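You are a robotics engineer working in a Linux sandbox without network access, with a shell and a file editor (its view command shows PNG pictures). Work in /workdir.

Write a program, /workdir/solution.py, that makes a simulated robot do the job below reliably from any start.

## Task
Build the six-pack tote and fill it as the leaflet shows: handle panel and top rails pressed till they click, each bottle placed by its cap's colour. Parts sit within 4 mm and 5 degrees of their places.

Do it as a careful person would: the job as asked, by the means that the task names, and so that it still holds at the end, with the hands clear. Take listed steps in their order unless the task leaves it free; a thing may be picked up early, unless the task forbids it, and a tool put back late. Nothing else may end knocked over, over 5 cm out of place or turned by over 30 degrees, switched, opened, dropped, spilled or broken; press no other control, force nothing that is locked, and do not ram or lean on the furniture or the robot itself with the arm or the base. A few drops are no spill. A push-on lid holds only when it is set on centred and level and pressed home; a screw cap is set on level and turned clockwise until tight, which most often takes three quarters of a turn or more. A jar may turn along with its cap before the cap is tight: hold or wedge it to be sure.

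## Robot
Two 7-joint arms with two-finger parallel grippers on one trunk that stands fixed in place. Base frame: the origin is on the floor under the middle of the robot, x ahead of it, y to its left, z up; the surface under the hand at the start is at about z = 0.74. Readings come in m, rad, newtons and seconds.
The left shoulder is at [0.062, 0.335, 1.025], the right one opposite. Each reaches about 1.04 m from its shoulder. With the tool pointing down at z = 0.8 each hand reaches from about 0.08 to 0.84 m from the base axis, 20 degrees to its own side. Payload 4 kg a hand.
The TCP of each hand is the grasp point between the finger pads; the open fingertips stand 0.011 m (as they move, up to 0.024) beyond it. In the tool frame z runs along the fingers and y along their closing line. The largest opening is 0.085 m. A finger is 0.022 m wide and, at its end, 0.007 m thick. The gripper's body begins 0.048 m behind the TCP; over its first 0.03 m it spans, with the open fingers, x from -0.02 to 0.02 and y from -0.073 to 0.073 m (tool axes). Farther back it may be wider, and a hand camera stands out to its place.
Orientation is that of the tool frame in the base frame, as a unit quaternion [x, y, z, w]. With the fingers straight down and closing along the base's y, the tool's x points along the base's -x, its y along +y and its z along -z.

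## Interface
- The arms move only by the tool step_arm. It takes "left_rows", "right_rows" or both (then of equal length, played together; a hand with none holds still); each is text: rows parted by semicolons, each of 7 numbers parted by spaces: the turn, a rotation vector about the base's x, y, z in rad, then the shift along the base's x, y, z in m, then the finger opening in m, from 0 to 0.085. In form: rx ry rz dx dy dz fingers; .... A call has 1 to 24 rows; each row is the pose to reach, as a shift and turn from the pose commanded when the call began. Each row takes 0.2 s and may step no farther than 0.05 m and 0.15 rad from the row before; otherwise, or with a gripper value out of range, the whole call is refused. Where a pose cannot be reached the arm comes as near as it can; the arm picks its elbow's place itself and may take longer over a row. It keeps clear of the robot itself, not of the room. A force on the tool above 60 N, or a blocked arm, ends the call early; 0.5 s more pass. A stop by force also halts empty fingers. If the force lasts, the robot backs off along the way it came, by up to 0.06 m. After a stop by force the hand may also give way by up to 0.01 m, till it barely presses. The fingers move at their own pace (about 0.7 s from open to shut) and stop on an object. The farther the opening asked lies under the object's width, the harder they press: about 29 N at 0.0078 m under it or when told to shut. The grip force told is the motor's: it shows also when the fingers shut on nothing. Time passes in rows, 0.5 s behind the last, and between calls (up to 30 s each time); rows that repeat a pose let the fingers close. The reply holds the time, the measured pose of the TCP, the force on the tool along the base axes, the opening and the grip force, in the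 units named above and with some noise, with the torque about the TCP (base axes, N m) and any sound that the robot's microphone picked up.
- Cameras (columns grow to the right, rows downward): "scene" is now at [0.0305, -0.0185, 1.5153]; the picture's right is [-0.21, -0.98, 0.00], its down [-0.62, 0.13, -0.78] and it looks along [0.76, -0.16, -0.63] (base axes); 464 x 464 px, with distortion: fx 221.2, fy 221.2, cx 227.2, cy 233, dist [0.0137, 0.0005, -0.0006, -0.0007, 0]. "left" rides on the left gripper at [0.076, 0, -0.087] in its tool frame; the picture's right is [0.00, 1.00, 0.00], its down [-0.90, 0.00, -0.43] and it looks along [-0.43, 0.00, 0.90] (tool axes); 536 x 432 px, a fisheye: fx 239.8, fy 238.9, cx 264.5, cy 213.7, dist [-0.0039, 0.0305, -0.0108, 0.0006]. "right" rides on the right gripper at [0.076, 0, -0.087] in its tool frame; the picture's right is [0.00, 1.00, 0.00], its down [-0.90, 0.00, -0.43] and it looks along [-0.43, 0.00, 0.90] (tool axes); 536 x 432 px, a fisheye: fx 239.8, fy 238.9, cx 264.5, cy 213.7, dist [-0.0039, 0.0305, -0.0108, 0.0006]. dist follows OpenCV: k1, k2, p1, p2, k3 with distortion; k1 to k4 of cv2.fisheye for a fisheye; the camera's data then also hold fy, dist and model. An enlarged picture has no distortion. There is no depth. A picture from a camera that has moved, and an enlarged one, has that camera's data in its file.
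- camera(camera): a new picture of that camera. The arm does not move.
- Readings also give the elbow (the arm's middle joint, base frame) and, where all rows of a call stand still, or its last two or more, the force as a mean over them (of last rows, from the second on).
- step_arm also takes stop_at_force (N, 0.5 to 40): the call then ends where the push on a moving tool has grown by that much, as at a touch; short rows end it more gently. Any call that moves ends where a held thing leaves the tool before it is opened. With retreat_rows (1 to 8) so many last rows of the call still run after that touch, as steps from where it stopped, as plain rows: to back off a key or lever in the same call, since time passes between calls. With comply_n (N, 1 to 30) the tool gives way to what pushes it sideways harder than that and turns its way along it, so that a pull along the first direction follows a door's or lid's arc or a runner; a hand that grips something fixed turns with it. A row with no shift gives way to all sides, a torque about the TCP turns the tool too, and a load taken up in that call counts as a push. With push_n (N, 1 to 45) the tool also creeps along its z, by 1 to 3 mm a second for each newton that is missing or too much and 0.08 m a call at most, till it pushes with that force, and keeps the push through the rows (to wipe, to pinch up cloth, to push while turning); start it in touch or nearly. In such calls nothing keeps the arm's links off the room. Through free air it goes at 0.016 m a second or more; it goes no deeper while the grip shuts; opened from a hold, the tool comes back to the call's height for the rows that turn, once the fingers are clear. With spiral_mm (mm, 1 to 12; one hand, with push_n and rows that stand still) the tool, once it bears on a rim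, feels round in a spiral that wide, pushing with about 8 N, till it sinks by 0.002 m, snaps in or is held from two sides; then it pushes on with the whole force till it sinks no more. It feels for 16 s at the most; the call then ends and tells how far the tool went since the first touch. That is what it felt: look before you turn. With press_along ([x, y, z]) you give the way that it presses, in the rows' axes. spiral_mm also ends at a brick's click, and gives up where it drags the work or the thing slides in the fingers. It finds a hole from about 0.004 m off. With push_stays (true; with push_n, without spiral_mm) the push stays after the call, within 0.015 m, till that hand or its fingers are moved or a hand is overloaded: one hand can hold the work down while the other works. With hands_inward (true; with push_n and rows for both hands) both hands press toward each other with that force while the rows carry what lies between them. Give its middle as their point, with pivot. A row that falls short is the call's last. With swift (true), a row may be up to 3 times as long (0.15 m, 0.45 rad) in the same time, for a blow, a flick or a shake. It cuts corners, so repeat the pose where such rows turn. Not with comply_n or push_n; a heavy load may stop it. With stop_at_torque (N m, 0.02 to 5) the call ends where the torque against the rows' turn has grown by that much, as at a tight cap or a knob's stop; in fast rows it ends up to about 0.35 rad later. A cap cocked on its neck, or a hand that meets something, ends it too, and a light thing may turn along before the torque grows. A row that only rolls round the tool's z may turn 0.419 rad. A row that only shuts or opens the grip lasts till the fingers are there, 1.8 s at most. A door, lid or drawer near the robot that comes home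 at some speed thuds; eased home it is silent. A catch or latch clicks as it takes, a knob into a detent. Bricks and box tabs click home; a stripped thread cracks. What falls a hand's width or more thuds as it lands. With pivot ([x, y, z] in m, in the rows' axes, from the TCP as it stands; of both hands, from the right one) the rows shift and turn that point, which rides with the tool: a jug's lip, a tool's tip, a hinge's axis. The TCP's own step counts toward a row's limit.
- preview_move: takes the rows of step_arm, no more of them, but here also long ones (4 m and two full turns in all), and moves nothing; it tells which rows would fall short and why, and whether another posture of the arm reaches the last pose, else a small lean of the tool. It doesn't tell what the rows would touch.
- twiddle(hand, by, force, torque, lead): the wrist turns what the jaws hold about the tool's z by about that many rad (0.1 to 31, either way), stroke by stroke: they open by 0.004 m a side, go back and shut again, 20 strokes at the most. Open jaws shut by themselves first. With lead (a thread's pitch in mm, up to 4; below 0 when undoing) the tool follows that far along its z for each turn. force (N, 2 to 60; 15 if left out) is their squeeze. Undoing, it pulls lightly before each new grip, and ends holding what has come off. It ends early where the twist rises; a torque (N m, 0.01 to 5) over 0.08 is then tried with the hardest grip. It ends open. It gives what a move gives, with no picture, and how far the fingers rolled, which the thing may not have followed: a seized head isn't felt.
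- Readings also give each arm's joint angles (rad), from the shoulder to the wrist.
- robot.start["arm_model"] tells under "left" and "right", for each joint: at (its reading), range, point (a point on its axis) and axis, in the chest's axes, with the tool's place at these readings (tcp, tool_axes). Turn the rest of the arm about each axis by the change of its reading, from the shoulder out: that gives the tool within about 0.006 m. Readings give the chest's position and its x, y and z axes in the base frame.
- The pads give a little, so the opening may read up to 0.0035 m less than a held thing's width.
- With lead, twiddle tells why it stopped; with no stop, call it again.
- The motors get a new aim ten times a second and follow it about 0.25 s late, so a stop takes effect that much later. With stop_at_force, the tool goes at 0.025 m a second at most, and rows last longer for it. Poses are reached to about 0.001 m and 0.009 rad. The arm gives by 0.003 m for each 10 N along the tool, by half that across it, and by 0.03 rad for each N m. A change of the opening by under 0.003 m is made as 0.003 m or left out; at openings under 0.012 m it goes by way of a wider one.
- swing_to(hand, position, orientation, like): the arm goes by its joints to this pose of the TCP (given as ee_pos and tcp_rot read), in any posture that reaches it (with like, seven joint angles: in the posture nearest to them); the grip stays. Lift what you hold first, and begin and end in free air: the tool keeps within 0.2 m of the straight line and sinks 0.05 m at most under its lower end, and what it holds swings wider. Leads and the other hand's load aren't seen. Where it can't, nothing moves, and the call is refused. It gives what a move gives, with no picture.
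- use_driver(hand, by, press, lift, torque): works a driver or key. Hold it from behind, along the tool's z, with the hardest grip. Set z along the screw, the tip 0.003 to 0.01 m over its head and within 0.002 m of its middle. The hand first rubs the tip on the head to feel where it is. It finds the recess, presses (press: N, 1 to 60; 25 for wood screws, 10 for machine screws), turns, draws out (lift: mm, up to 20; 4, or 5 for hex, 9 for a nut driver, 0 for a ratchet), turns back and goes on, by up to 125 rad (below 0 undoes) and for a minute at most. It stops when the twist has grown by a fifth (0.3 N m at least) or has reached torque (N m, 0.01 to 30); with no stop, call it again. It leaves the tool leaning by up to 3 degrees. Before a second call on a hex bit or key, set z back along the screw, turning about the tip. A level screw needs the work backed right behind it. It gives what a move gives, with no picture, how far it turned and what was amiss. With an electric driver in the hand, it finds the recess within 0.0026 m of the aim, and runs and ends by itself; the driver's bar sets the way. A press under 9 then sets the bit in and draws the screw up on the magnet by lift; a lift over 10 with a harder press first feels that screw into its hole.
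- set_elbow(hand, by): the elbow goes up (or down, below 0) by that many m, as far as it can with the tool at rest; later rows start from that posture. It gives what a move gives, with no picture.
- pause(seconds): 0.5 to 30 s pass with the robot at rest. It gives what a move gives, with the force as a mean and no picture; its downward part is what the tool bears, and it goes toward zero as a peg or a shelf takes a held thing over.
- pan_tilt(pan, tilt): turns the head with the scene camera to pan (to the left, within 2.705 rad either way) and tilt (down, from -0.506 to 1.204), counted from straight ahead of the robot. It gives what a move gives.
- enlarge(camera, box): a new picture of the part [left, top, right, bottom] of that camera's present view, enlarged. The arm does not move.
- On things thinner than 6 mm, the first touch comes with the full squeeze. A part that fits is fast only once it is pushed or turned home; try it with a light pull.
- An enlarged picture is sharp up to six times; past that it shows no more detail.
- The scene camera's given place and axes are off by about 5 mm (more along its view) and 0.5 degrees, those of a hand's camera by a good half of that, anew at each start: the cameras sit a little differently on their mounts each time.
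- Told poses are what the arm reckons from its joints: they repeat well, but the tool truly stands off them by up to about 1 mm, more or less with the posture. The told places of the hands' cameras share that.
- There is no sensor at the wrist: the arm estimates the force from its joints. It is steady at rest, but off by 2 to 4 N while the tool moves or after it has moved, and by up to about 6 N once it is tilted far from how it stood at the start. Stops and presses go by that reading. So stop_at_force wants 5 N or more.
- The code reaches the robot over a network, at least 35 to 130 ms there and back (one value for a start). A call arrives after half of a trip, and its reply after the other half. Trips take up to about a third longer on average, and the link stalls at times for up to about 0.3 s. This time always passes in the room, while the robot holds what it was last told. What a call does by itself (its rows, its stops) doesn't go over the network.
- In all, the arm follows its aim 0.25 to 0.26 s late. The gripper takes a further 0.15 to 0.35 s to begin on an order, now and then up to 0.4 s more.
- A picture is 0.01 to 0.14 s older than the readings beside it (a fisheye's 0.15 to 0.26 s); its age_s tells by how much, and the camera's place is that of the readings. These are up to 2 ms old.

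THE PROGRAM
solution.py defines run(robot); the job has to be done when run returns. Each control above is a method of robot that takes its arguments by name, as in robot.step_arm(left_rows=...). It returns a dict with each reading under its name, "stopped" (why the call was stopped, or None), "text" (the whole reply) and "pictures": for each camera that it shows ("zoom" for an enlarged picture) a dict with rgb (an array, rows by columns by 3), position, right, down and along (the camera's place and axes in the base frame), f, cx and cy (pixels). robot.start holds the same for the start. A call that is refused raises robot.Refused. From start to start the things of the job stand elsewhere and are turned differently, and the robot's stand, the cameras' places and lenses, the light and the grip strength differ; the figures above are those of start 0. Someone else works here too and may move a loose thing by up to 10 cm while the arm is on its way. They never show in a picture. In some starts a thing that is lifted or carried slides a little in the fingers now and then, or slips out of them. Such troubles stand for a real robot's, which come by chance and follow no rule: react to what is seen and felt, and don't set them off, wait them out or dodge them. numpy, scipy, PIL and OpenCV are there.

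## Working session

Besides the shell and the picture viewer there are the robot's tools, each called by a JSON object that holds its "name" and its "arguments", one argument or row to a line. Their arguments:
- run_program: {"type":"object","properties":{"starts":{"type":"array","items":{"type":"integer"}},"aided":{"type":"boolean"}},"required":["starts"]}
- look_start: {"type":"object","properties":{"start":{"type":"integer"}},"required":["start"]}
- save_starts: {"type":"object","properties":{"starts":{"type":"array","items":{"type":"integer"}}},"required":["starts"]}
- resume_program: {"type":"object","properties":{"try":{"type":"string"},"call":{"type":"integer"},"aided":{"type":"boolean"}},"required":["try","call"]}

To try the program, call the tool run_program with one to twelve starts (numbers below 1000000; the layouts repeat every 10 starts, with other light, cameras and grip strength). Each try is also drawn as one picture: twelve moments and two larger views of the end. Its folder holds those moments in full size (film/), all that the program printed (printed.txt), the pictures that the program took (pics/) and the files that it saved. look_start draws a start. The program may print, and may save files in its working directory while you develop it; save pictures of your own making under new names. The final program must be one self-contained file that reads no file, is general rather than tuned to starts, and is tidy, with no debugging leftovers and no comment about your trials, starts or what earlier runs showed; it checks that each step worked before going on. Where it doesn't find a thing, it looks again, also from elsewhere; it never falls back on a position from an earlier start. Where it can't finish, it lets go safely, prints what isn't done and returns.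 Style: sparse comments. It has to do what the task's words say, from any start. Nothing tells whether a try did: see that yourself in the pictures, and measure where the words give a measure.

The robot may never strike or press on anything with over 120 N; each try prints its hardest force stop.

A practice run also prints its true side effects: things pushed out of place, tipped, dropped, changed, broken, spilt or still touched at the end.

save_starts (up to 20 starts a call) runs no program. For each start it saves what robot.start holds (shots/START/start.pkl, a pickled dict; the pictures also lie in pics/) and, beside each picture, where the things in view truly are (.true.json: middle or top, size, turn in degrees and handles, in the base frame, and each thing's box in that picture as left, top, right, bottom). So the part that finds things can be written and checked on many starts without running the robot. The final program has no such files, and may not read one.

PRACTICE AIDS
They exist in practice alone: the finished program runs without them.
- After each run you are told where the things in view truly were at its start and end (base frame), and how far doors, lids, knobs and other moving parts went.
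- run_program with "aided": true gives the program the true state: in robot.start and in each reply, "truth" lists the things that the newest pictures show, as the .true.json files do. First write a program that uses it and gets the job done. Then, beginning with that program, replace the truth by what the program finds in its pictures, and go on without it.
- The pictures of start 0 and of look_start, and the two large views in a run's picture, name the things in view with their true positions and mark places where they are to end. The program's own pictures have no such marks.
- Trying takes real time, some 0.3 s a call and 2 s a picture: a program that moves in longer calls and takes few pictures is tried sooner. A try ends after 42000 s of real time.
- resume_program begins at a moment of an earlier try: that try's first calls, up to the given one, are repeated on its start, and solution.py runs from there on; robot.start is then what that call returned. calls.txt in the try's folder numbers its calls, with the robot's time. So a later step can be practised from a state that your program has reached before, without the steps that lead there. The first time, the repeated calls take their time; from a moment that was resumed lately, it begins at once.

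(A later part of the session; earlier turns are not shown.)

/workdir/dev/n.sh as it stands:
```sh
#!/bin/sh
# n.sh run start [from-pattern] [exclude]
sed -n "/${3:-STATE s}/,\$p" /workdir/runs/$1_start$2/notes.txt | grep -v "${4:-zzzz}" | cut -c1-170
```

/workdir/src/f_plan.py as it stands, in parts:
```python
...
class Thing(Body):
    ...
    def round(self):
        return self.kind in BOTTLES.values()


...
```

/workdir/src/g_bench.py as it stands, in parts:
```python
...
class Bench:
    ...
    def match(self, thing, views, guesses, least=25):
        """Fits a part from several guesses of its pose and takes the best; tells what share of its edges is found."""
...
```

{"name": "run_program", "arguments": {
  "starts": [30,32,33,38,56,61,74,75,77,79,71,73]
}}

```text
start 30: the program ran to its end; ended at 1316 s after 831 calls; force stops 0; side effects: tote bottle is still touched; picture: runs/024_start30/film.png
truly, at the start (base frame, m): tote floor middle [0.705, -0.185, 0.748], turned -93.0 degrees; end panel middle [0.626, 0.095, 0.806], turned -79.0 degrees; cross divider middle [0.641, 0.02, 0.787], turned 11.0 degrees; end panel middle [0.618, 0.132, 0.806], turned -79.0 degrees; cross divider middle [0.633, 0.057, 0.787], turned 11.0 degrees; plain slat middle [0.75, -0.377, 0.762], turned 5.0 degrees; plain slat middle [0.753, -0.411, 0.762], turned 5.0 degrees; name slat middle [0.756, -0.445, 0.762], turned 5.0 degrees; name slat middle [0.759, -0.479, 0.762], turned 5.0 degrees; plain slat middle [0.762, -0.513, 0.762], turned 5.0 degrees; plain slat middle [0.765, -0.547, 0.762], turned 5.0 degrees; yellow-capped bottle middle [0.605, 0.323, 0.853], turned -170.0 degrees; red-capped bottle middle [0.695, 0.334, 0.853], turned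 -82.0 degrees; blue-capped bottle middle [0.883, 0.147, 0.853], turned 87.0 degrees; yellow-capped bottle middle [0.715, -0.686, 0.853], turned -84.0 degrees; red-capped bottle middle [0.828, -0.679, 0.853], turned 117.0 degrees
truly, at the end (base frame, m): tote floor middle [0.617, -0.177, 0.748], turned -93.0 degrees; end panel middle [0.623, -0.069, 0.804], turned 87.0 degrees; cross divider middle [0.615, -0.212, 0.785], turned -3.0 degrees; end panel middle [0.611, -0.285, 0.804], turned -93.0 degrees; cross divider middle [0.619, -0.142, 0.785], turned -3.0 degrees; plain slat middle [0.688, -0.181, 0.772], turned 87.0 degrees; plain slat middle [0.546, -0.173, 0.772], turned 87.0 degrees; name slat middle [0.688, -0.181, 0.804], turned 87.0 degrees; name slat middle [0.546, -0.174, 0.804], turned 87.0 degrees; plain slat middle [0.546, -0.173, 0.835], turned 87.0 degrees; plain slat middle [0.688, -0.181, 0.835], turned 87.0 degrees; yellow-capped bottle middle [0.605, 0.323, 0.853], turned -170.0 degrees; red-capped bottle middle [0.672, -0.023, 0.971], turned -76.0 degrees; blue-capped bottle middle [0.883, 0.147, 0.853], turned 87.0 degrees; yellow-capped bottle middle [0.715, -0.686, 0.853], turned -84.0 degrees; red-capped bottle middle [0.828, -0.679, 0.853], turned 117.0 degrees
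RuntimeError('gave up: the left arm did not arrive: out of reach')

start 32: the program ran to its end; ended at 1225 s after 774 calls; force stops 0; side effects: tote bottle is still touched; picture: runs/024_start32/film.png
truly, at the start (base frame, m): tote floor middle [0.709, -0.131, 0.748], turned -96.0 degrees; end panel middle [0.661, 0.135, 0.806], turned -91.0 degrees; cross divider middle [0.659, 0.059, 0.787], turned -1.0 degrees; end panel middle [0.662, 0.173, 0.806], turned -91.0 degrees; cross divider middle [0.66, 0.097, 0.787], turned -1.0 degrees; plain slat middle [0.664, -0.353, 0.762], turned 27.0 degrees; plain slat middle [0.679, -0.384, 0.762], turned 27.0 degrees; name slat middle [0.694, -0.414, 0.762], turned 27.0 degrees; name slat middle [0.71, -0.444, 0.762], turned 27.0 degrees; plain slat middle [0.725, -0.475, 0.762], turned 27.0 degrees; plain slat middle [0.74, -0.505, 0.762], turned 27.0 degrees; yellow-capped bottle middle [0.6, 0.298, 0.853], turned -28.0 degrees; red-capped bottle middle [0.761, 0.382, 0.853], turned -63.0 degrees; blue-capped bottle middle [0.921, 0.286, 0.853], turned -67.0 degrees; yellow-capped bottle middle [0.74, -0.607, 0.853], turned 91.0 degrees; red-capped bottle middle [0.942, -0.589, 0.853], turned 135.0 degrees
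truly, at the end (base frame, m): tote floor middle [0.624, -0.12, 0.748], turned -96.0 degrees; end panel middle [0.635, -0.012, 0.804], turned 84.0 degrees; cross divider middle [0.627, -0.084, 0.785], turned -6.0 degrees; end panel middle [0.612, -0.227, 0.804], turned -96.0 degrees; cross divider middle [0.62, -0.154, 0.785], turned -6.0 degrees; plain slat middle [0.694, -0.127, 0.772], turned 84.0 degrees; plain slat middle [0.553, -0.111, 0.772], turned 84.0 degrees; name slat middle [0.694, -0.127, 0.804], turned 84.0 degrees; name slat middle [0.553, -0.111, 0.804], turned 84.0 degrees; plain slat middle [0.694, -0.127, 0.835], turned 84.0 degrees; plain slat middle [0.553, -0.112, 0.835], turned 84.0 degrees; yellow-capped bottle middle [0.6, 0.298, 0.853], turned -28.0 degrees; red-capped bottle middle [0.7, 0.031, 0.989], turned -57.0 degrees; blue-capped bottle middle [0.921, 0.286, 0.853], turned -67.0 degrees; yellow-capped bottle middle [0.74, -0.607, 0.853], turned 91.0 degrees; red-capped bottle middle [0.942, -0.589, 0.853], turned 135.0 degrees
RuntimeError('gave up: the left arm did not arrive: out of reach')

start 33: the program ran to its end; ended at 1842 s after 1068 calls; force stops 0; side effects: none; picture: runs/024_start33/film.png
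truly, at the start (base frame, m): tote floor middle [0.72, -0.15, 0.748], turned -90.0 degrees; end panel middle [0.656, 0.132, 0.806], turned -102.0 degrees; cross divider middle [0.641, 0.058, 0.787], turned -12.0 degrees; end panel middle [0.664, 0.17, 0.806], turned -102.0 degrees; cross divider middle [0.648, 0.095, 0.787], turned -12.0 degrees; plain slat middle [0.736, -0.332, 0.762], turned 17.0 degrees; plain slat middle [0.747, -0.365, 0.762], turned 17.0 degrees; name slat middle [0.757, -0.397, 0.762], turned 17.0 degrees; name slat middle [0.767, -0.429, 0.762], turned 17.0 degrees; plain slat middle [0.777, -0.462, 0.762], turned 17.0 degrees; plain slat middle [0.787, -0.494, 0.762], turned 17.0 degrees; yellow-capped bottle middle [0.615, 0.392, 0.853], turned -91.0 degrees; red-capped bottle middle [0.695, 0.297, 0.853], turned -102.0 degrees; blue-capped bottle middle [0.864, 0.395, 0.853], turned 6.0 degrees; yellow-capped bottle middle [0.663, -0.592, 0.853], turned 15.0 degrees; red-capped bottle middle [0.862, -0.641, 0.853], turned -166.0 degrees
truly, at the end (base frame, m): tote floor middle [0.616, -0.148, 0.748], turned -90.0 degrees; end panel middle [0.616, -0.04, 0.804], turned 90.0 degrees; end panel middle [0.617, -0.256, 0.804], turned -90.0 degrees; cross divider middle [0.616, -0.113, 0.785], turned 0.0 degrees; plain slat middle [0.545, -0.149, 0.772], turned 90.0 degrees; name slat middle [0.545, -0.149, 0.804], turned 90.0 degrees; plain slat middle [0.688, -0.148, 0.835], turned 90.0 degrees; plain slat middle [0.545, -0.148, 0.835], turned 90.0 degrees; yellow-capped bottle middle [0.58, -0.077, 0.869], turned -163.0 degrees; red-capped bottle middle [0.581, -0.149, 0.869], turned -133.0 degrees; blue-capped bottle middle [0.58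, -0.218, 0.869], turned -24.0 degrees; yellow-capped bottle middle [0.651, -0.078, 0.869], turned 105.0 degrees; red-capped bottle middle [0.654, -0.148, 0.869], turned -107.0 degrees; blue-capped bottle middle [0.653, -0.218, 0.869], turned -115.0 degrees; handle panel middle [0.616, -0.148, 0.853], turned -90.0 degrees; top rail middle [0.616, -0.037, 0.858], turned 90.0 degrees
RuntimeError('gave up: the name slat lies where no hand gets at it')

start 38: the program ran to its end; ended at 2039 s after 1226 calls; force stops 0; side effects: none; picture: runs/024_start38/film.png
truly, at the start (base frame, m): tote floor middle [0.732, -0.17, 0.748], turned -89.0 degrees; end panel middle [0.675, 0.102, 0.806], turned -102.0 degrees; cross divider middle [0.659, 0.028, 0.787], turned -12.0 degrees; end panel middle [0.683, 0.14, 0.806], turned -102.0 degrees; cross divider middle [0.667, 0.065, 0.787], turned -12.0 degrees; plain slat middle [0.655, -0.351, 0.762], turned -5.0 degrees; plain slat middle [0.652, -0.385, 0.762], turned -5.0 degrees; name slat middle [0.649, -0.419, 0.762], turned -5.0 degrees; name slat middle [0.646, -0.453, 0.762], turned -5.0 degrees; plain slat middle [0.643, -0.487, 0.762], turned -5.0 degrees; plain slat middle [0.64, -0.521, 0.762], turned -5.0 degrees; yellow-capped bottle middle [0.568, 0.401, 0.853], turned -113.0 degrees; red-capped bottle middle [0.629, 0.301, 0.853], turned -9.0 degrees; blue-capped bottle middle [0.844, 0.285, 0.853], turned 76.0 degrees; yellow-capped bottle middle [0.707, -0.618, 0.853], turned -85.0 degrees; red-capped bottle middle [0.851, -0.599, 0.853], turned -65.0 degrees
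truly, at the end (base frame, m): tote floor middle [0.613, -0.169, 0.748], turned -89.0 degrees; end panel middle [0.611, -0.061, 0.804], turned 91.0 degrees; cross divider middle [0.614, -0.204, 0.785], turned 1.0 degrees; end panel middle [0.616, -0.277, 0.804], turned -89.0 degrees; cross divider middle [0.612, -0.134, 0.785], turned 1.0 degrees; plain slat middle [0.684, -0.167, 0.835], turned 92.0 degrees; name slat middle [0.542, -0.171, 0.804], turned 91.0 degrees; plain slat middle [0.542, -0.171, 0.772], turned 91.0 degrees; plain slat middle [0.542, -0.171, 0.835], turned 91.0 degrees; yellow-capped bottle middle [0.576, -0.099, 0.869], turned -96.0 degrees; red-capped bottle middle [0.577, -0.17, 0.869], turned 24.0 degrees; blue-capped bottle middle [0.579, -0.238, 0.869], turned 104.0 degrees; yellow-capped bottle middle [0.648, -0.099, 0.869], turned 7.0 degrees; red-capped bottle middle [0.648, -0.17, 0.869], turned -64.0 degrees; blue-capped bottle middle [0.652, -0.238, 0.869], turned 106.0 degrees; handle panel middle [0.613, -0.169, 0.853], turned -88.0 degrees

start 56: the program ran to its end; ended at 1933 s after 1257 calls; force stops 0; side effects: none; picture: runs/024_start56/film.png
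truly, at the start (base frame, m): tote floor middle [0.733, -0.151, 0.748], turned -90.0 degrees; end panel middle [0.72, 0.088, 0.806], turned -93.0 degrees; cross divider middle [0.716, 0.012, 0.787], turned -3.0 degrees; end panel middle [0.722, 0.126, 0.806], turned -93.0 degrees; cross divider middle [0.718, 0.05, 0.787], turned -3.0 degrees; plain slat middle [0.723, -0.31, 0.762], turned 1.0 degrees; plain slat middle [0.723, -0.344, 0.762], turned 1.0 degrees; name slat middle [0.724, -0.378, 0.762], turned 1.0 degrees; name slat middle [0.724, -0.412, 0.762], turned 1.0 degrees; plain slat middle [0.725, -0.446, 0.762], turned 1.0 degrees; plain slat middle [0.725, -0.48, 0.762], turned 1.0 degrees; yellow-capped bottle middle [0.602, 0.361, 0.853], turned -152.0 degrees; red-capped bottle middle [0.713, 0.269, 0.853], turned 153.0 degrees; blue-capped bottle middle [0.949, 0.232, 0.853], turned -177.0 degrees; yellow-capped bottle middle [0.685, -0.607, 0.853], turned -58.0 degrees; red-capped bottle middle [0.89, -0.555, 0.853], turned 22.0 degrees
truly, at the end (base frame, m): tote floor middle [0.615, -0.148, 0.748], turned -90.0 degrees; end panel middle [0.615, -0.04, 0.804], turned 90.0 degrees; end panel middle [0.616, -0.256, 0.804], turned -90.0 degrees; plain slat middle [0.544, -0.149, 0.772], turned 90.0 degrees; name slat middle [0.544, -0.149, 0.804], turned 90.0 degrees; plain slat middle [0.686, -0.148, 0.835], turned 90.0 degrees; plain slat middle [0.544, -0.149, 0.835], turned 90.0 degrees; yellow-capped bottle middle [0.58, -0.079, 0.869], turned -137.0 degrees; red-capped bottle middle [0.579, -0.147, 0.869], turned 122.0 degrees; blue-capped bottle middle [0.58, -0.217, 0.869], turned -147.0 degrees; yellow-capped bottle middle [0.651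, -0.078, 0.869], turned 33.0 degrees; red-capped bottle middle [0.651, -0.148, 0.869], turned 83.0 degrees; blue-capped bottle middle [0.652, -0.218, 0.869], turned -137.0 degrees; handle panel middle [0.615, -0.148, 0.853], turned -90.0 degrees; top rail middle [0.615, -0.037, 0.858], turned -89.0 degrees; top rail middle [0.616, -0.259, 0.858], turned -90.0 degrees
RuntimeError('gave up: the name slat lies where no hand gets at it')

start 61: the program ran to its end; ended at 1654 s after 1013 calls; force stops 0; side effects: none; picture: runs/024_start61/film.png
truly, at the start (base frame, m): tote floor middle [0.719, -0.164, 0.748], turned -85.0 degrees; end panel middle [0.69, 0.112, 0.806], turned -78.0 degrees; cross divider middle [0.705, 0.038, 0.787], turned 12.0 degrees; end panel middle [0.682, 0.149, 0.806], turned -78.0 degrees; cross divider middle [0.697, 0.075, 0.787], turned 12.0 degrees; plain slat middle [0.622, -0.354, 0.762], turned 20.0 degrees; plain slat middle [0.634, -0.386, 0.762], turned 20.0 degrees; name slat middle [0.646, -0.418, 0.762], turned 20.0 degrees; name slat middle [0.657, -0.45, 0.762], turned 20.0 degrees; plain slat middle [0.669, -0.482, 0.762], turned 20.0 degrees; plain slat middle [0.681, -0.514, 0.762], turned 20.0 degrees; yellow-capped bottle middle [0.569, 0.32, 0.853], turned -101.0 degrees; red-capped bottle middle [0.689, 0.312, 0.853], turned -66.0 degrees; blue-capped bottle middle [0.895, 0.358, 0.853], turned 170.0 degrees; yellow-capped bottle middle [0.664, -0.604, 0.853], turned 84.0 degrees; red-capped bottle middle [0.862, -0.667, 0.853], turned 110.0 degrees
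truly, at the end (base frame, m): tote floor middle [0.623, -0.151, 0.748], turned -85.0 degrees; end panel middle [0.614, -0.044, 0.804], turned 95.0 degrees; cross divider middle [0.626, -0.186, 0.785], turned 5.0 degrees; end panel middle [0.632, -0.259, 0.804], turned -85.0 degrees; cross divider middle [0.62, -0.117, 0.785], turned 5.0 degrees; plain slat middle [0.552, -0.157, 0.772], turned 95.0 degrees; name slat middle [0.552, -0.157, 0.804], turned 95.0 degrees; plain slat middle [0.694, -0.146, 0.835], turned 95.0 degrees; plain slat middle [0.552, -0.157, 0.835], turned 95.0 degrees; yellow-capped bottle middle [0.581, -0.084, 0.869], turned -81.0 degrees; red-capped bottle middle [0.659, -0.147, 0.869], turned -122.0 degrees; blue-capped bottle middle [0.594, -0.224, 0.869], turned 145.0 degrees; yellow-capped bottle middle [0.653, -0.08, 0.869], turned 179.0 degrees; red-capped bottle middle [0.587, -0.154, 0.869], turned 115.0 degrees; blue-capped bottle middle [0.666, -0.218, 0.869], turned 120.0 degrees; handle panel middle [0.623, -0.151, 0.853], turned -85.0 degrees

start 74: the program ran to its end; ended at 1698 s after 1070 calls; force stops 0; side effects: none; picture: runs/024_start74/film.png
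truly, at the start (base frame, m): tote floor middle [0.74, -0.194, 0.748], turned -94.0 degrees; end panel middle [0.619, 0.063, 0.806], turned -92.0 degrees; cross divider middle [0.617, -0.013, 0.787], turned -2.0 degrees; end panel middle [0.62, 0.101, 0.806], turned -92.0 degrees; cross divider middle [0.618, 0.025, 0.787], turned -2.0 degrees; plain slat middle [0.692, -0.356, 0.762], turned 2.0 degrees; plain slat middle [0.693, -0.39, 0.762], turned 2.0 degrees; name slat middle [0.694, -0.424, 0.762], turned 2.0 degrees; name slat middle [0.695, -0.458, 0.762], turned 2.0 degrees; plain slat middle [0.696, -0.492, 0.762], turned 2.0 degrees; plain slat middle [0.697, -0.526, 0.762], turned 2.0 degrees; yellow-capped bottle middle [0.595, 0.276, 0.853], turned -117.0 degrees; red-capped bottle middle [0.689, 0.307, 0.853], turned -100.0 degrees; blue-capped bottle middle [0.804, 0.237, 0.853], turned 63.0 degrees; yellow-capped bottle middle [0.621, -0.591, 0.853], turned -89.0 degrees; red-capped bottle middle [0.904, -0.666, 0.853], turned 40.0 degrees
truly, at the end (base frame, m): tote floor middle [0.63, -0.183, 0.748], turned -95.0 degrees; end panel middle [0.639, -0.076, 0.804], turned 85.0 degrees; cross divider middle [0.633, -0.149, 0.785], turned -5.0 degrees; end panel middle [0.621, -0.291, 0.804], turned -95.0 degrees; cross divider middle [0.627, -0.218, 0.785], turned -5.0 degrees; plain slat middle [0.559, -0.177, 0.835], turned 85.0 degrees; name slat middle [0.701, -0.189, 0.804], turned 85.0 degrees; name slat middle [0.559, -0.177, 0.804], turned 85.0 degrees; plain slat middle [0.559, -0.177, 0.772], turned 85.0 degrees; plain slat middle [0.701, -0.189, 0.835], turned 85.0 degrees; yellow-capped bottle middle [0.6, -0.11, 0.869], turned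 -167.0 degrees; red-capped bottle middle [0.666, -0.185, 0.869], turned 180.0 degrees; blue-capped bottle middle [0.588, -0.249, 0.869], turned 88.0 degrees; yellow-capped bottle middle [0.673, -0.118, 0.869], turned 10.0 degrees; red-capped bottle middle [0.595, -0.181, 0.869], turned 61.0 degrees; blue-capped bottle middle [0.66, -0.256, 0.869], turned 34.0 degrees

start 75: the program ran to its end; ended at 1642 s after 1027 calls; force stops 0; side effects: none; picture: runs/024_start75/film.png
truly, at the start (base frame, m): tote floor middle [0.712, -0.169, 0.748], turned -91.0 degrees; end panel middle [0.714, 0.12, 0.806], turned -87.0 degrees; cross divider middle [0.718, 0.045, 0.787], turned 3.0 degrees; end panel middle [0.711, 0.158, 0.806], turned -87.0 degrees; cross divider middle [0.716, 0.083, 0.787], turned 3.0 degrees; plain slat middle [0.668, -0.367, 0.762], turned 16.0 degrees; plain slat middle [0.677, -0.399, 0.762], turned 16.0 degrees; name slat middle [0.686, -0.432, 0.762], turned 16.0 degrees; name slat middle [0.695, -0.465, 0.762], turned 16.0 degrees; plain slat middle [0.704, -0.498, 0.762], turned 16.0 degrees; plain slat middle [0.714, -0.53, 0.762], turned 16.0 degrees; yellow-capped bottle middle [0.568, 0.308, 0.853], turned 148.0 degrees; red-capped bottle middle [0.752, 0.312, 0.853], turned 154.0 degrees; blue-capped bottle middle [0.902, 0.304, 0.853], turned -15.0 degrees; yellow-capped bottle middle [0.707, -0.638, 0.853], turned -70.0 degrees; red-capped bottle middle [0.89, -0.6, 0.853], turned -133.0 degrees
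truly, at the end (base frame, m): tote floor middle [0.617, -0.142, 0.748], turned -90.0 degrees; end panel middle [0.617, -0.033, 0.804], turned 90.0 degrees; cross divider middle [0.617, -0.107, 0.785], turned 0.0 degrees; end panel middle [0.617, -0.25, 0.804], turned -90.0 degrees; cross divider middle [0.617, -0.177, 0.785], turned 0.0 degrees; plain slat middle [0.546, -0.141, 0.772], turned 90.0 degrees; name slat middle [0.688, -0.141, 0.804], turned 90.0 degrees; name slat middle [0.546, -0.141, 0.804], turned 90.0 degrees; plain slat middle [0.546, -0.142, 0.835], turned 90.0 degrees; plain slat middle [0.688, -0.141, 0.835], turned 90.0 degrees; yellow-capped bottle middle [0.582, -0.071, 0.869], turned 103.0 degrees; red-capped bottle middle [0.653, -0.14, 0.869], turned -176.0 degrees; blue-capped bottle middle [0.58, -0.211, 0.869], turned 15.0 degrees; yellow-capped bottle middle [0.653, -0.073, 0.869], turned 20.0 degrees; red-capped bottle middle [0.582, -0.142, 0.869], turned -88.0 degrees; blue-capped bottle middle [0.655, -0.212, 0.869], turned -77.0 degrees

start 77: the program ran to its end; ended at 1561 s after 944 calls; force stops 0; side effects: tote bottle is still touched; picture: runs/024_start77/film.png
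truly, at the start (base frame, m): tote floor middle [0.747, -0.148, 0.748], turned -95.0 degrees; end panel middle [0.674, 0.111, 0.806], turned -75.0 degrees; cross divider middle [0.693, 0.037, 0.787], turned 15.0 degrees; end panel middle [0.664, 0.148, 0.806], turned -75.0 degrees; cross divider middle [0.683, 0.074, 0.787], turned 15.0 degrees; plain slat middle [0.794, -0.349, 0.762], turned -21.0 degrees; plain slat middle [0.782, -0.381, 0.762], turned -21.0 degrees; name slat middle [0.77, -0.413, 0.762], turned -21.0 degrees; name slat middle [0.758, -0.445, 0.762], turned -21.0 degrees; plain slat middle [0.746, -0.477, 0.762], turned -21.0 degrees; plain slat middle [0.733, -0.508, 0.762], turned -21.0 degrees; yellow-capped bottle middle [0.614, 0.316, 0.853], turned 98.0 degrees; red-capped bottle middle [0.7, 0.289, 0.853], turned -102.0 degrees; blue-capped bottle middle [0.909, 0.249, 0.853], turned -120.0 degrees; yellow-capped bottle middle [0.708, -0.612, 0.853], turned -80.0 degrees; red-capped bottle middle [0.938, -0.55, 0.853], turned -44.0 degrees
truly, at the end (base frame, m): tote floor middle [0.611, -0.138, 0.748], turned -95.0 degrees; end panel middle [0.62, -0.03, 0.804], turned 85.0 degrees; cross divider middle [0.614, -0.103, 0.785], turned -5.0 degrees; end panel middle [0.601, -0.245, 0.804], turned -95.0 degrees; cross divider middle [0.607, -0.173, 0.785], turned -5.0 degrees; plain slat middle [0.54, -0.132, 0.835], turned 85.0 degrees; plain slat middle [0.681, -0.144, 0.835], turned 85.0 degrees; name slat middle [0.54, -0.131, 0.804], turned 85.0 degrees; name slat middle [0.681, -0.144, 0.804], turned 85.0 degrees; plain slat middle [0.54, -0.131, 0.772], turned 85.0 degrees; yellow-capped bottle middle [0.614, 0.316, 0.853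], turned 98.0 degrees; red-capped bottle middle [0.7, 0.289, 0.853], turned -102.0 degrees; blue-capped bottle middle [0.909, 0.249, 0.853], turned -120.0 degrees; yellow-capped bottle middle [0.653, -0.073, 0.869], turned 9.0 degrees; red-capped bottle middle [0.647, -0.141, 0.869], turned -64.0 degrees; blue-capped bottle middle [0.66, -0.242, 0.979], turned -73.0 degrees
RuntimeError('gave up: the blue-capped bottle is not seen over the tote')

start 79: the program ran to its end; ended at 1586 s after 1007 calls; force stops 0; side effects: tote bottle is still touched; picture: runs/024_start79/film.png
truly, at the start (base frame, m): tote floor middle [0.696, -0.142, 0.748], turned 89.0 degrees; end panel middle [0.675, 0.141, 0.806], turned -93.0 degrees; cross divider middle [0.671, 0.065, 0.787], turned -3.0 degrees; end panel middle [0.677, 0.179, 0.806], turned -93.0 degrees; cross divider middle [0.673, 0.103, 0.787], turned -3.0 degrees; plain slat middle [0.676, -0.329, 0.762], turned 4.0 degrees; plain slat middle [0.679, -0.362, 0.762], turned 4.0 degrees; name slat middle [0.681, -0.396, 0.762], turned 4.0 degrees; name slat middle [0.684, -0.43, 0.762], turned 4.0 degrees; plain slat middle [0.686, -0.464, 0.762], turned 4.0 degrees; plain slat middle [0.689, -0.498, 0.762], turned 4.0 degrees; yellow-capped bottle middle [0.591, 0.328, 0.853], turned -100.0 degrees; red-capped bottle middle [0.717, 0.331, 0.853], turned -103.0 degrees; blue-capped bottle middle [0.909, 0.335, 0.853], turned -165.0 degrees; yellow-capped bottle middle [0.697, -0.641, 0.853], turned 49.0 degrees; red-capped bottle middle [0.9, -0.706, 0.853], turned 59.0 degrees
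truly, at the end (base frame, m): tote floor middle [0.631, -0.133, 0.748], turned 90.0 degrees; end panel middle [0.632, -0.025, 0.804], turned 90.0 degrees; cross divider middle [0.631, -0.168, 0.785], turned 0.0 degrees; end panel middle [0.631, -0.241, 0.804], turned -90.0 degrees; cross divider middle [0.631, -0.098, 0.785], turned 0.0 degrees; plain slat middle [0.56, -0.132, 0.772], turned 90.0 degrees; name slat middle [0.702, -0.133, 0.804], turned 90.0 degrees; name slat middle [0.56, -0.133, 0.804], turned 90.0 degrees; plain slat middle [0.702, -0.133, 0.835], turned 90.0 degrees; plain slat middle [0.56, -0.133, 0.835], turned 90.0 degrees; yellow-capped bottle middle [0.591, 0.328, 0.853], turned -100.0 degrees; red-capped bottle middle [0.667, -0.133, 0.869], turned -73.0 degrees; blue-capped bottle middle [0.909, 0.335, 0.853], turned -165.0 degrees; yellow-capped bottle middle [0.669, -0.063, 0.869], turned 138.0 degrees; red-capped bottle middle [0.9, -0.706, 0.853], turned 59.0 degrees; blue-capped bottle middle [0.693, -0.24, 0.973], turned -144.0 degrees
RuntimeError('gave up: the blue-capped bottle is not seen over the tote')

start 71: the program ran to its end; ended at 665 s after 469 calls; force stops 0; side effects: tote slat is still touched; picture: runs/024_start71/film.png
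truly, at the start (base frame, m): tote floor middle [0.719, -0.164, 0.748], turned -85.0 degrees; end panel middle [0.69, 0.112, 0.806], turned -78.0 degrees; cross divider middle [0.705, 0.038, 0.787], turned 12.0 degrees; end panel middle [0.682, 0.149, 0.806], turned -78.0 degrees; cross divider middle [0.697, 0.075, 0.787], turned 12.0 degrees; plain slat middle [0.622, -0.354, 0.762], turned 20.0 degrees; plain slat middle [0.634, -0.386, 0.762], turned 20.0 degrees; name slat middle [0.646, -0.418, 0.762], turned 20.0 degrees; name slat middle [0.657, -0.45, 0.762], turned 20.0 degrees; plain slat middle [0.669, -0.482, 0.762], turned 20.0 degrees; plain slat middle [0.681, -0.514, 0.762], turned 20.0 degrees; yellow-capped bottle middle [0.569, 0.32, 0.853], turned -101.0 degrees; red-capped bottle middle [0.689, 0.312, 0.853], turned -66.0 degrees; blue-capped bottle middle [0.895, 0.358, 0.853], turned 170.0 degrees; yellow-capped bottle middle [0.664, -0.604, 0.853], turned 84.0 degrees; red-capped bottle middle [0.862, -0.667, 0.853], turned 110.0 degrees
truly, at the end (base frame, m): tote floor middle [0.622, -0.152, 0.748], turned -84.0 degrees; end panel middle [0.611, -0.044, 0.804], turned 96.0 degrees; cross divider middle [0.625, -0.187, 0.785], turned 6.0 degrees; end panel middle [0.632, -0.259, 0.804], turned -84.0 degrees; cross divider middle [0.618, -0.117, 0.785], turned 6.0 degrees; plain slat middle [0.693, -0.161, 0.889], turned 92.0 degrees; plain slat middle [0.634, -0.386, 0.762], turned 20.0 degrees; name slat middle [0.646, -0.418, 0.762], turned 20.0 degrees; name slat middle [0.657, -0.45, 0.762], turned 20.0 degrees; plain slat middle [0.669, -0.482, 0.762], turned 20.0 degrees; plain slat middle [0.681, -0.513, 0.762], turned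 20.0 degrees; yellow-capped bottle middle [0.569, 0.32, 0.853], turned -101.0 degrees; red-capped bottle middle [0.689, 0.312, 0.853], turned -66.0 degrees; blue-capped bottle middle [0.895, 0.358, 0.853], turned 170.0 degrees; yellow-capped bottle middle [0.664, -0.604, 0.853], turned 84.0 degrees; red-capped bottle middle [0.862, -0.667, 0.853], turned 110.0 degrees
RuntimeError('gave up: the right arm did not arrive: out of reach')

start 73: the program ran to its end; ended at 1755 s after 1069 calls; force stops 0; side effects: none; picture: runs/024_start73/film.png
truly, at the start (base frame, m): tote floor middle [0.72, -0.15, 0.748], turned -90.0 degrees; end panel middle [0.656, 0.132, 0.806], turned -102.0 degrees; cross divider middle [0.641, 0.058, 0.787], turned -12.0 degrees; end panel middle [0.664, 0.17, 0.806], turned -102.0 degrees; cross divider middle [0.648, 0.095, 0.787], turned -12.0 degrees; plain slat middle [0.736, -0.332, 0.762], turned 17.0 degrees; plain slat middle [0.747, -0.365, 0.762], turned 17.0 degrees; name slat middle [0.757, -0.397, 0.762], turned 17.0 degrees; name slat middle [0.767, -0.429, 0.762], turned 17.0 degrees; plain slat middle [0.777, -0.462, 0.762], turned 17.0 degrees; plain slat middle [0.787, -0.494, 0.762], turned 17.0 degrees; yellow-capped bottle middle [0.615, 0.392, 0.853], turned -91.0 degrees; red-capped bottle middle [0.695, 0.297, 0.853], turned -102.0 degrees; blue-capped bottle middle [0.864, 0.395, 0.853], turned 6.0 degrees; yellow-capped bottle middle [0.663, -0.592, 0.853], turned 15.0 degrees; red-capped bottle middle [0.862, -0.641, 0.853], turned -166.0 degrees
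truly, at the end (base frame, m): tote floor middle [0.626, -0.128, 0.748], turned -90.0 degrees; end panel middle [0.626, -0.02, 0.804], turned 90.0 degrees; end panel middle [0.627, -0.236, 0.804], turned -90.0 degrees; plain slat middle [0.555, -0.129, 0.772], turned 90.0 degrees; name slat middle [0.555, -0.128, 0.804], turned 90.0 degrees; plain slat middle [0.697, -0.129, 0.835], turned 90.0 degrees; plain slat middle [0.555, -0.129, 0.835], turned 90.0 degrees; yellow-capped bottle middle [0.59, -0.059, 0.869], turned -151.0 degrees; red-capped bottle middle [0.59, -0.13, 0.869], turned -133.0 degrees; blue-capped bottle middle [0.591, -0.199, 0.869], turned -25.0 degrees; yellow-capped bottle middle [0.662, -0.057, 0.869], turned 105.0 degrees; red-capped bottle middle [0.662, -0.127, 0.869], turned -106.0 degrees; blue-capped bottle middle [0.663, -0.198, 0.869], turned -114.0 degrees; handle panel middle [0.626, -0.128, 0.853], turned -90.0 degrees; top rail middle [0.627, -0.239, 0.858], turned -90.0 degrees; top rail middle [0.626, -0.017, 0.858], turned 90.0 degrees
RuntimeError('gave up: the name slat lies where no hand gets at it')
```

```bash
cd /workdir; for s in 30 32 33 38 56 61 71 73 74 75 77 79; do echo "== $s"; grep -E " (DROP|AGAIN|MOVED|TRACKED|PICK|DRAG|DIRECT|MEET|STAND|tamped|missed|CAP|hunted|no grip)" runs/024_start$s/notes.txt | cut -c1-130 | head -14; done
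```

```text
== 30
 828 1313 AGAIN the left arm did not arrive: out of reach
 829 1314 AGAIN the left arm did not arrive: out of reach
 830 1315 AGAIN the left arm did not arrive: out of reach
 831 1316 AGAIN the left arm did not arrive: out of reach
== 32
 771 1222 AGAIN the left arm did not arrive: out of reach
 772 1223 AGAIN the left arm did not arrive: out of reach
 773 1224 AGAIN the left arm did not arrive: out of reach
 774 1225 AGAIN the left arm did not arrive: out of reach
== 33
 100  179 DROP top rail [815.6 -223.4 764.9|0.12 0.03 -27.77] 0.00
 100  179 AGAIN the top rail has slipped out of the fingers
 115  210 TRACKED top rail [816.7 -219.7 739.8|-0.73 0.06 -22.86] [84.31]
1052 1772 AGAIN the name slat does not sit in its place
1056 1786 AGAIN the name slat lies where no hand gets at it
1060 1804 AGAIN the name slat lies where no hand gets at it
1064 1823 AGAIN the name slat lies where no hand gets at it
1068 1842 AGAIN the name slat lies where no hand gets at it
== 38
 135  233 no grip None 0.00
 137  236 AGAIN the fingers did not close on the top rail
 155  265 MOVED top rail True 0.04 [536.7 174.5 739.6|-0.00 0.00 83.99] [552.1 92.5 739.5|-0.01 -0.00 83.98]
 157  276 missed left (np.float64(6.938199670179747), np.float64(0.8004455601585768)) [557.2 140.2 812.5|-179.99 -14.00 -96.02] [ 
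 158  277 AGAIN the left arm did not arrive: None
 159  286 missed left (np.float64(6.428841264178049), np.float64(1.0406401375795222)) [400.0 600.0 1150.0|180.00 -20.00 35.00] [-0
 164  291 MOVED panel rack True 0.59 [674.8 103.0 739.5|0.06 0.02 -12.46] [679.9 93.0 739.2|0.07 -0.01 -14.24]
 389  638 DROP divider [611.2 -134.5 788.9|0.35 -0.02 0.84] 0.00
 389  638 AGAIN the divider has slipped out of the fingers
 404  670 TRACKED divider [614.2 -133.3 753.7|-0.07 -0.35 1.24] [21.58]
 405  670 DIRECT right -0.89
 726 1180 DROP plain slat [654.3 -357.0 773.6|-0.36 0.12 -5.58] 0.00
 726 1180 AGAIN the plain slat has slipped out of the fingers
 743 1215 TRACKED plain slat [654.3 -358.8 743.2|-0.32 0.15 -5.53] [26.75]
== 56
  87  148 AGAIN the top rail was not where it had been
  95  163 AGAIN the top rail was not where it had been
 103  179 AGAIN the top rail was not where it had been
1241 1905 AGAIN the name slat does not sit in its place
1245 1905 AGAIN the name slat lies where no hand gets at it
1249 1905 AGAIN the name slat lies where no hand gets at it
1253 1905 AGAIN the name slat lies where no hand gets at it
1257 1905 AGAIN the name slat lies where no hand gets at it
== 61
== 71
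 366  592 AGAIN the right arm did not arrive: out of reach
 465  661 AGAIN the plain slat does not go in
 466  662 AGAIN the right arm did not arrive: out of reach
 467  663 AGAIN the right arm did not arrive: out of reach
 468  664 AGAIN the right arm did not arrive: out of reach
 469  665 AGAIN the right arm did not arrive: out of reach
== 73
 726 1162 DROP top rail [827.0 -176.3 853.4|0.01 0.11 -7.74] 0.00
 726 1162 AGAIN the top rail has slipped out of the fingers
 741 1193 TRACKED top rail [830.5 -179.6 740.4|0.43 0.66 -10.85] [61.03]
1061 1724 AGAIN the name slat does not sit in its place
1063 1724 AGAIN the name slat lies where no hand gets at it
1065 1724 AGAIN the name slat lies where no hand gets at it
1067 1724 AGAIN the name slat lies where no hand gets at it
1069 1724 AGAIN the name slat lies where no hand gets at it
== 74
 925 1441 missed right (np.float64(11.034095957739757), np.float64(0.8514471401301968)) [842.3 -666.2 1097.2|-179.98 -50.00 -30.14
== 75
  61  101 AGAIN the top rail was not where it had been
== 77
 480  777 DROP name slat [757.7 -448.3 784.3|-0.14 0.03 -20.47] 0.00
 480  777 AGAIN the name slat has slipped out of the fingers
 497  807 TRACKED name slat [756.5 -449.0 746.5|-0.56 0.36 -20.69] [-6.19]
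 498  807 DIRECT right 1.13
 820 1343 AGAIN the right arm did not arrive: stopped in row 4 (right hand): the arm was blocked; the commanded pose is now the me
 821 1345 AGAIN the right arm did not arrive: stopped in row 3 (right hand): the arm was blocked; the commanded pose is now the me
 822 1347 missed right (np.float64(17.198546450208987), np.float64(1.139237797314509)) [885.6 -548.6 1008.0|-175.90 -41.65 -3.03] 
 823 1348 AGAIN the right arm did not arrive: None
 923 1518 AGAIN the blue-capped bottle is not seen over the tote
 930 1531 AGAIN the blue-capped bottle is not seen over the tote
 937 1546 AGAIN the blue-capped bottle is not seen over the tote
 944 1560 AGAIN the blue-capped bottle is not seen over the tote
== 79
 738 1129 no grip None 0.00
 740 1132 AGAIN the fingers did not close on the top rail
 758 1171 AGAIN the top rail was not where it had been
 979 1519 AGAIN the blue-capped bottle is not seen over the tote
 987 1534 AGAIN the blue-capped bottle is not seen over the tote
 997 1556 AGAIN the blue-capped bottle is not seen over the tote
1007 1586 AGAIN the blue-capped bottle is not seen over the tote
```

```bash
cd /workdir && grep -h " final " runs/024_start*/notes.txt | python3 -c "
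import sys,re,collections,numpy as np
D=collections.defaultdict(list)
for l in sys.stdin:
    m=re.match(r'\s*\d+\s+\d+ final (.*?) (\d\.\d\d) (\d+) \[(.*)\]',l); v=np.array(m[4].split(),float)
    D[m[1].split()[-1] if 'bottle' in m[1] else m[1]].append((float(m[2]),int(m[3]),round(np.linalg.norm(v[:3]),1)))
for k,v in D.items(): print(k,sorted(v)[:7],'max off',max(x[2] for x in v))
"
```

```text
divider [(0.67, 25, np.float64(1.3)), (0.68, 23, np.float64(0.2)), (0.69, 31, np.float64(0.6)), (0.74, 25, np.float64(0.7)), (0.81, 27, np.float64(1.5)), (0.82, 24, np.float64(0.8)), (0.82, 33, np.float64(1.5))] max off 2.0
end panel [(0.62, 106, np.float64(0.4)), (0.63, 105, np.float64(1.5)), (0.64, 121, np.float64(1.5)), (0.67, 103, np.float64(0.5)), (0.68, 102, np.float64(0.7)), (0.81, 83, np.float64(1.0)), (0.82, 69, np.float64(1.4))] max off 1.6
handle panel [(0.88, 353, np.float64(0.4)), (0.89, 357, np.float64(0.7)), (0.9, 350, np.float64(0.4)), (0.91, 341, np.float64(0.5)), (0.91, 347, np.float64(0.7)), (0.92, 352, np.float64(0.5)), (0.95, 346, np.float64(0.3))] max off 0.7
plain slat [(0.0, 0, np.float64(0.0)), (0.0, 0, np.float64(0.0)), (0.0, 0, np.float64(0.0)), (0.0, 0, np.float64(0.0)), (0.0, 0, np.float64(0.0)), (0.0, 1, np.float64(0.0)), (0.11, 2, np.float64(0.0))] max off 3.5
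name slat [(0.0, 0, np.float64(0.0)), (0.0, 0, np.float64(0.0)), (0.02, 3, np.float64(0.0)), (0.03, 6, np.float64(0.0)), (0.14, 4, np.float64(0.0)), (0.25, 5, np.float64(0.3)), (0.32, 174, np.float64(1.4))] max off 1.7
bottle [(0.77, 340, np.float64(1.8)), (0.78, 344, np.float64(1.6)), (0.79, 338, np.float64(2.4)), (0.79, 350, np.float64(0.6)), (0.8, 329, np.float64(0.6)), (0.8, 343, np.float64(2.5)), (0.8, 349, np.float64(0.6))] max off 2.5
top rail [(0.79, 230, np.float64(0.4)), (0.79, 271, np.float64(0.6)), (0.81, 315, np.float64(0.8)), (0.83, 228, np.float64(0.4)), (0.84, 270, np.float64(0.8)), (0.86, 221, np.float64(0.2)), (0.86, 273, np.float64(0.7))] max off 0.9
```

```bash
cd /workdir && for s in 30 33 38 71 74; do stat -c '%y %n' runs/024_start$s/state_0.pkl runs/024_start$s/log.pkl runs/024_start$s/film.png | cut -c12-19,36-; done; stat -c %y solution.py; dev/n.sh 024 30 "STATE 13" | head -30;  dev/n.sh 024 32 "STATE 13" | head -12; dev/n.sh 024 71 "STATE 5" "sight" | head -60
```

```text
07:26:57 runs/024_start30/state_0.pkl
07:59:15 runs/024_start30/log.pkl
00:00:00 runs/024_start30/film.png
07:27:38 runs/024_start33/state_0.pkl
08:12:36 runs/024_start33/log.pkl
00:00:00 runs/024_start33/film.png
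07:31:43 runs/024_start38/state_0.pkl
08:17:41 runs/024_start38/log.pkl
00:00:00 runs/024_start38/film.png
07:27:42 runs/024_start71/state_0.pkl
07:40:49 runs/024_start71/log.pkl
00:00:00 runs/024_start71/film.png
07:27:53 runs/024_start74/state_0.pkl
08:10:56 runs/024_start74/log.pkl
00:00:00 runs/024_start74/film.png
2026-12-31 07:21:07.675575452 +0000
 809 1273 STATE 13
 815 1286 PLAN red-capped bottle left 0.35 [697.1 335.3 953.9|-179.98 -40.00 -29.47] [652.7 -179.3 969.9|179.94 -40.07 -18.35]
 820 1296 approach red-capped bottle 0.92 0.92 [-2.26 -0.75  0.07  0.02 -0.    0.  ]
 823 1302 took 29.30 33.70 [-0.28 -0.11  0.16 -0.29  0.02 -0.35]
 828 1313 TEXT left hand out of reach, approached as far as the arm can: row 2 (row 2: joint 1 at its end (1 is at the shoulder); short by 0.021 m and 0.017 rad)
 828 1313 STATE e1
 828 1313 AGAIN the left arm did not arrive: out of reach
 829 1314 TEXT left hand out of reach, approached as far as the arm can: row 1 (row 1: joint 1 at its end (1 is at the shoulder); short by 0.013 m and 0.0 rad)
 829 1314 STATE e2
 829 1314 AGAIN the left arm did not arrive: out of reach
 830 1315 TEXT left hand out of reach, approached as far as the arm can: row 1 (row 1: joint 1 at its end (1 is at the shoulder); short by 0.013 m and 0.0 rad)
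 830 1315 STATE e3
 830 1315 AGAIN the left arm did not arrive: out of reach
 831 1316 TEXT left hand out of reach, approached as far as the arm can: row 1 (row 1: joint 1 at its end (1 is at the shoulder); short by 0.013 m and 0.0 rad)
 831 1316 STATE e4
 831 1316 AGAIN the left arm did not arrive: out of reach
 831 1316 Traceback (most recent call last):
  File "solution.py", line 2671, in run
    try: main(rec)
         ~~~~^^^^^
  File "solution.py", line 2705, in main
    job.persist(job.fit_next); job.done = len(job.steps) - len(job.missing()); save_state(job, job.done)
    ~~~~~~~~~~~^^^^^^^^^^^^^^
  File "solution.py", line 2728, in persist
    return _persist(self, once)
  File "solution.py", line 2593, in persist
    return step()
  File "solution.py", line 2722, in once
    if len(seen) > 3 and len(set(seen[-4:])) == 1: raise RuntimeError('gave up: ' + seen[-1])
                                                   ^^^^^^^^^^^^^^^^^^^^^^^^^^^^^^^^^^^^^^^^^^
 750 1182 STATE 13
 755 1194 PLAN red-capped bottle left 0.26 [760.9 382.1 937.2|179.97 -35.02 -15.13] [659.8 -123.4 952.5|179.90 -35.01 -5.98]
 762 1206 approach red-capped bottle 0.91 0.91 [-0.23 -0.57 -0.03 -0.01 -0.02 -0.  ]
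 765 1211 took 30.80 30.20 [-0.04 -0.66 -0.82 -0.25 -0.14 -0.04]
 771 1222 TEXT left hand out of reach, approached as far as the arm can: row 2 (row 2: joint 1 at its end (1 is at the shoulder); short by 0.028 m and 0.0 rad)
 771 1222 STATE e1
 771 1222 AGAIN the left arm did not arrive: out of reach
 772 1223 TEXT left hand out of reach, approached as far as the arm can: row 1 (row 1: joint 1 at its end (1 is at the shoulder); short by 0.013 m and 0.0 rad)
 772 1223 STATE e2
 772 1223 AGAIN the left arm did not arrive: out of reach
 773 1224 TEXT left hand out of reach, approached as far as the arm can: row 1 (row 1: joint 1 at its end (1 is at the shoulder); short by 0.013 m and 0.0 rad)
 773 1224 STATE e3
 347  554 STATE 5
 351  564 PLAN plain slat right 1.20 [623.4 -354.0 783.0|179.99 0.10 19.91] [693.4 -144.8 794.4|179.87 -0.13 95.42]
 356  573 approach plain slat 0.94 1.00 [ 0.53  0.58  0.03  0.56 -0.   -0.02]
 359  579 took 6.00 37.00 [ 0.1  -0.12 -0.14 -0.12  0.09 -0.03]
 366  592 TEXT right hand out of reach, approached as far as the arm can: row 13 (row 13: joint 1 at its end (1 is at the shoulder); short by 0.008 m and 0.052 rad)
 366  592 STATE e1
 366  592 AGAIN the right arm did not arrive: out of reach
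 368  594 watch 23.11 [605.9 53.9 929.0|180.00 -65.00 -60.00]
 374  604 TEXT right hand out of reach, approached as far as the arm can: row 3 (row 3: joint 1 at its end (1 is at the shoulder); short by 0.003 m and 0.017 rad)
 375  605 TEXT right hand out of reach, approached as far as the arm can: row 4 (row 4: joint 1 at its end (1 is at the shoulder); short by 0.004 m and 0.035 rad)
 376  606 TEXT right hand out of reach, approached as far as the arm can: row 3 (row 3: joint 1 at its end (1 is at the shoulder); short by 0.004 m and 0.017 rad)
 377  607 TEXT right hand out of reach, approached as far as the arm can: row 2 (row 2: joint 1 at its end (1 is at the shoulder); short by 0.004 m and 0.017 rad)
 381  609 TEXT right hand out of reach, approached as far as the arm can: row 3 (row 3: joint 1 at its end (1 is at the shoulder); short by 0.004 m and 0.017 rad)
 382  610 TEXT right hand out of reach, approached as far as the arm can: row 2 (row 2: joint 1 at its end (1 is at the shoulder); short by 0.004 m and 0.017 rad)
 383  611 TEXT right hand out of reach, approached as far as the arm can: row 2 (row 2: joint 1 at its end (1 is at the shoulder); short by 0.004 m and 0.017 rad)
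 384  612 TEXT right hand out of reach, approached as far as the arm can: row 2 (row 2: joint 1 at its end (1 is at the shoulder); short by 0.003 m and 0.017 rad)
 385  613 TEXT right hand out of reach, approached as far as the arm can: row 1 (row 1: joint 1 at its end (1 is at the shoulder); short by 0.007 m and 0.017 rad)
 385  613 thread out of reach [ 9.66  1.56 15.42  1.35 -0.68 -1.67]
 393  616 TEXT right hand out of reach, approached as far as the arm can: row 2 (row 2: joint 1 at its end (1 is at the shoulder); short by 0.003 m and 0.017 rad)
 394  617 TEXT right hand out of reach, approached as far as the arm can: row 2 (row 2: joint 1 at its end (1 is at the shoulder); short by 0.004 m and 0.017 rad)
 395  618 TEXT right hand out of reach, approached as far as the arm can: row 2 (row 2: joint 1 at its end (1 is at the shoulder); short by 0.004 m and 0.017 rad)
 396  619 TEXT right hand out of reach, approached as far as the arm can: row 2 (row 2: joint 1 at its end (1 is at the shoulder); short by 0.004 m and 0.017 rad)
 400  621 TEXT right hand out of reach, approached as far as the arm can: row 2 (row 2: joint 1 at its end (1 is at the shoulder); short by 0.005 m and 0.017 rad)
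 401  622 TEXT right hand out of reach, approached as far as the arm can: row 2 (row 2: joint 1 at its end (1 is at the shoulder); short by 0.005 m and 0.017 rad)
 402  623 TEXT right hand out of reach, approached as far as the arm can: row 2 (row 2: joint 1 at its end (1 is at the shoulder); short by 0.003 m and 0.017 rad)
 403  624 TEXT right hand out of reach, approached as far as the arm can: row 2 (row 2: joint 1 at its end (1 is at the shoulder); short by 0.004 m and 0.017 rad)
 404  624 TEXT right hand out of reach, approached as far as the arm can: row 1 (row 1: joint 1 at its end (1 is at the shoulder); short by 0.007 m and 0.035 rad)
 404  624 thread out of reach [14.11  0.44 12.76  1.41 -1.07 -2.86]
 412  628 TEXT right hand out of reach, approached as far as the arm can: row 2 (row 2: joint 1 at its end (1 is at the shoulder); short by 0.004 m and 0.017 rad)
 413  629 TEXT right hand out of reach, approached as far as the arm can: row 2 (row 2: joint 1 at its end (1 is at the shoulder); short by 0.004 m and 0.017 rad)
 414  630 TEXT right hand out of reach, approached as far as the arm can: row 2 (row 2: joint 1 at its end (1 is at the shoulder); short by 0.004 m and 0.017 rad)
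 415  631 TEXT right hand out of reach, approached as far as the arm can: row 2 (row 2: joint 1 at its end (1 is at the shoulder); short by 0.005 m and 0.017 rad)
 419  632 TEXT right hand out of reach, approached as far as the arm can: row 2 (row 2: joint 1 at its end (1 is at the shoulder); short by 0.004 m and 0.017 rad)
 420  633 TEXT right hand out of reach, approached as far as the arm can: row 2 (row 2: joint 1 at its end (1 is at the shoulder); short by 0.004 m and 0.017 rad)
 421  634 TEXT right hand out of reach, approached as far as the arm can: row 2 (row 2: joint 1 at its end (1 is at the shoulder); short by 0.005 m and 0.017 rad)
 422  635 TEXT right hand out of reach, approached as far as the arm can: row 2 (row 2: joint 1 at its end (1 is at the shoulder); short by 0.004 m and 0.017 rad)
 423  636 TEXT right hand out of reach, approached as far as the arm can: row 1 (row 1: joint 1 at its end (1 is at the shoulder); short by 0.008 m and 0.035 rad)
 423  636 thread out of reach [16.74  1.15 12.23  1.54 -1.12 -3.33]
 431  640 TEXT right hand out of reach, approached as far as the arm can: row 2 (row 2: joint 1 at its end (1 is at the shoulder); short by 0.005 m and 0.017 rad)
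 432  640 TEXT right hand out of reach, approached as far as the arm can: row 2 (row 2: joint 1 at its end (1 is at the shoulder); short by 0.004 m and 0.017 rad)
 433  642 TEXT right hand out of reach, approached as far as the arm can: row 2 (row 2: joint 1 at its end (1 is at the shoulder); short by 0.004 m and 0.017 rad)
 434  642 TEXT right hand out of reach, approached as far as the arm can: row 2 (row 2: joint 1 at its end (1 is at the shoulder); short by 0.004 m and 0.017 rad)
 438  644 TEXT right hand out of reach, approached as far as the arm can: row 2 (row 2: joint 1 at its end (1 is at the shoulder); short by 0.004 m and 0.017 rad)
 439  645 TEXT right hand out of reach, approached as far as the arm can: row 2 (row 2: joint 1 at its end (1 is at the shoulder); short by 0.004 m and 0.017 rad)
 440  646 TEXT right hand out of reach, approached as far as the arm can: row 2 (row 2: joint 1 at its end (1 is at the shoulder); short by 0.004 m and 0.017 rad)
 441  647 TEXT right hand out of reach, approached as far as the arm can: row 2 (row 2: joint 1 at its end (1 is at the shoulder); short by 0.004 m and 0.017 rad)
 442  648 TEXT right hand out of reach, approached as far as the arm can: row 1 (row 1: joint 1 at its end (1 is at the shoulder); short by 0.009 m and 0.035 rad)
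 442  648 thread out of reach [17.36  1.44 12.55  1.35 -1.16 -3.72]
 450  651 TEXT right hand out of reach, approached as far as the arm can: row 2 (row 2: joint 1 at its end (1 is at the shoulder); short by 0.004 m and 0.017 rad)
 451  652 TEXT right hand out of reach, approached as far as the arm can: row 2 (row 2: joint 1 at its end (1 is at the shoulder); short by 0.004 m and 0.017 rad)
 452  653 TEXT right hand out of reach, approached as far as the arm can: row 2 (row 2: joint 1 at its end (1 is at the shoulder); short by 0.004 m and 0.017 rad)
 453  654 TEXT right hand out of reach, approached as far as the arm can: row 2 (row 2: joint 1 at its end (1 is at the shoulder); short by 0.004 m and 0.017 rad)
 457  656 TEXT right hand out of reach, approached as far as the arm can: row 2 (row 2: joint 1 at its end (1 is at the shoulder); short by 0.004 m and 0.017 rad)
 458  657 TEXT right hand out of reach, approached as far as the arm can: row 2 (row 2: joint 1 at its end (1 is at the shoulder); short by 0.004 m and 0.017 rad)
 459  658 TEXT right hand out of reach, approached as far as the arm can: row 2 (row 2: joint 1 at its end (1 is at the shoulder); short by 0.004 m and 0.017 rad)
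 460  659 TEXT right hand out of reach, approached as far as the arm can: row 2 (row 2: joint 1 at its end (1 is at the shoulder); short by 0.004 m and 0.017 rad)
 461  660 TEXT right hand out of reach, approached as far as the arm can: row 1 (row 1: joint 1 at its end (1 is at the shoulder); short by 0.009 m and 0.035 rad)
 461  660 thread out of reach [17.3   0.53 12.11  1.41 -1.16 -3.15]
 465  661 STATE e2
 465  661 AGAIN the plain slat does not go in
```

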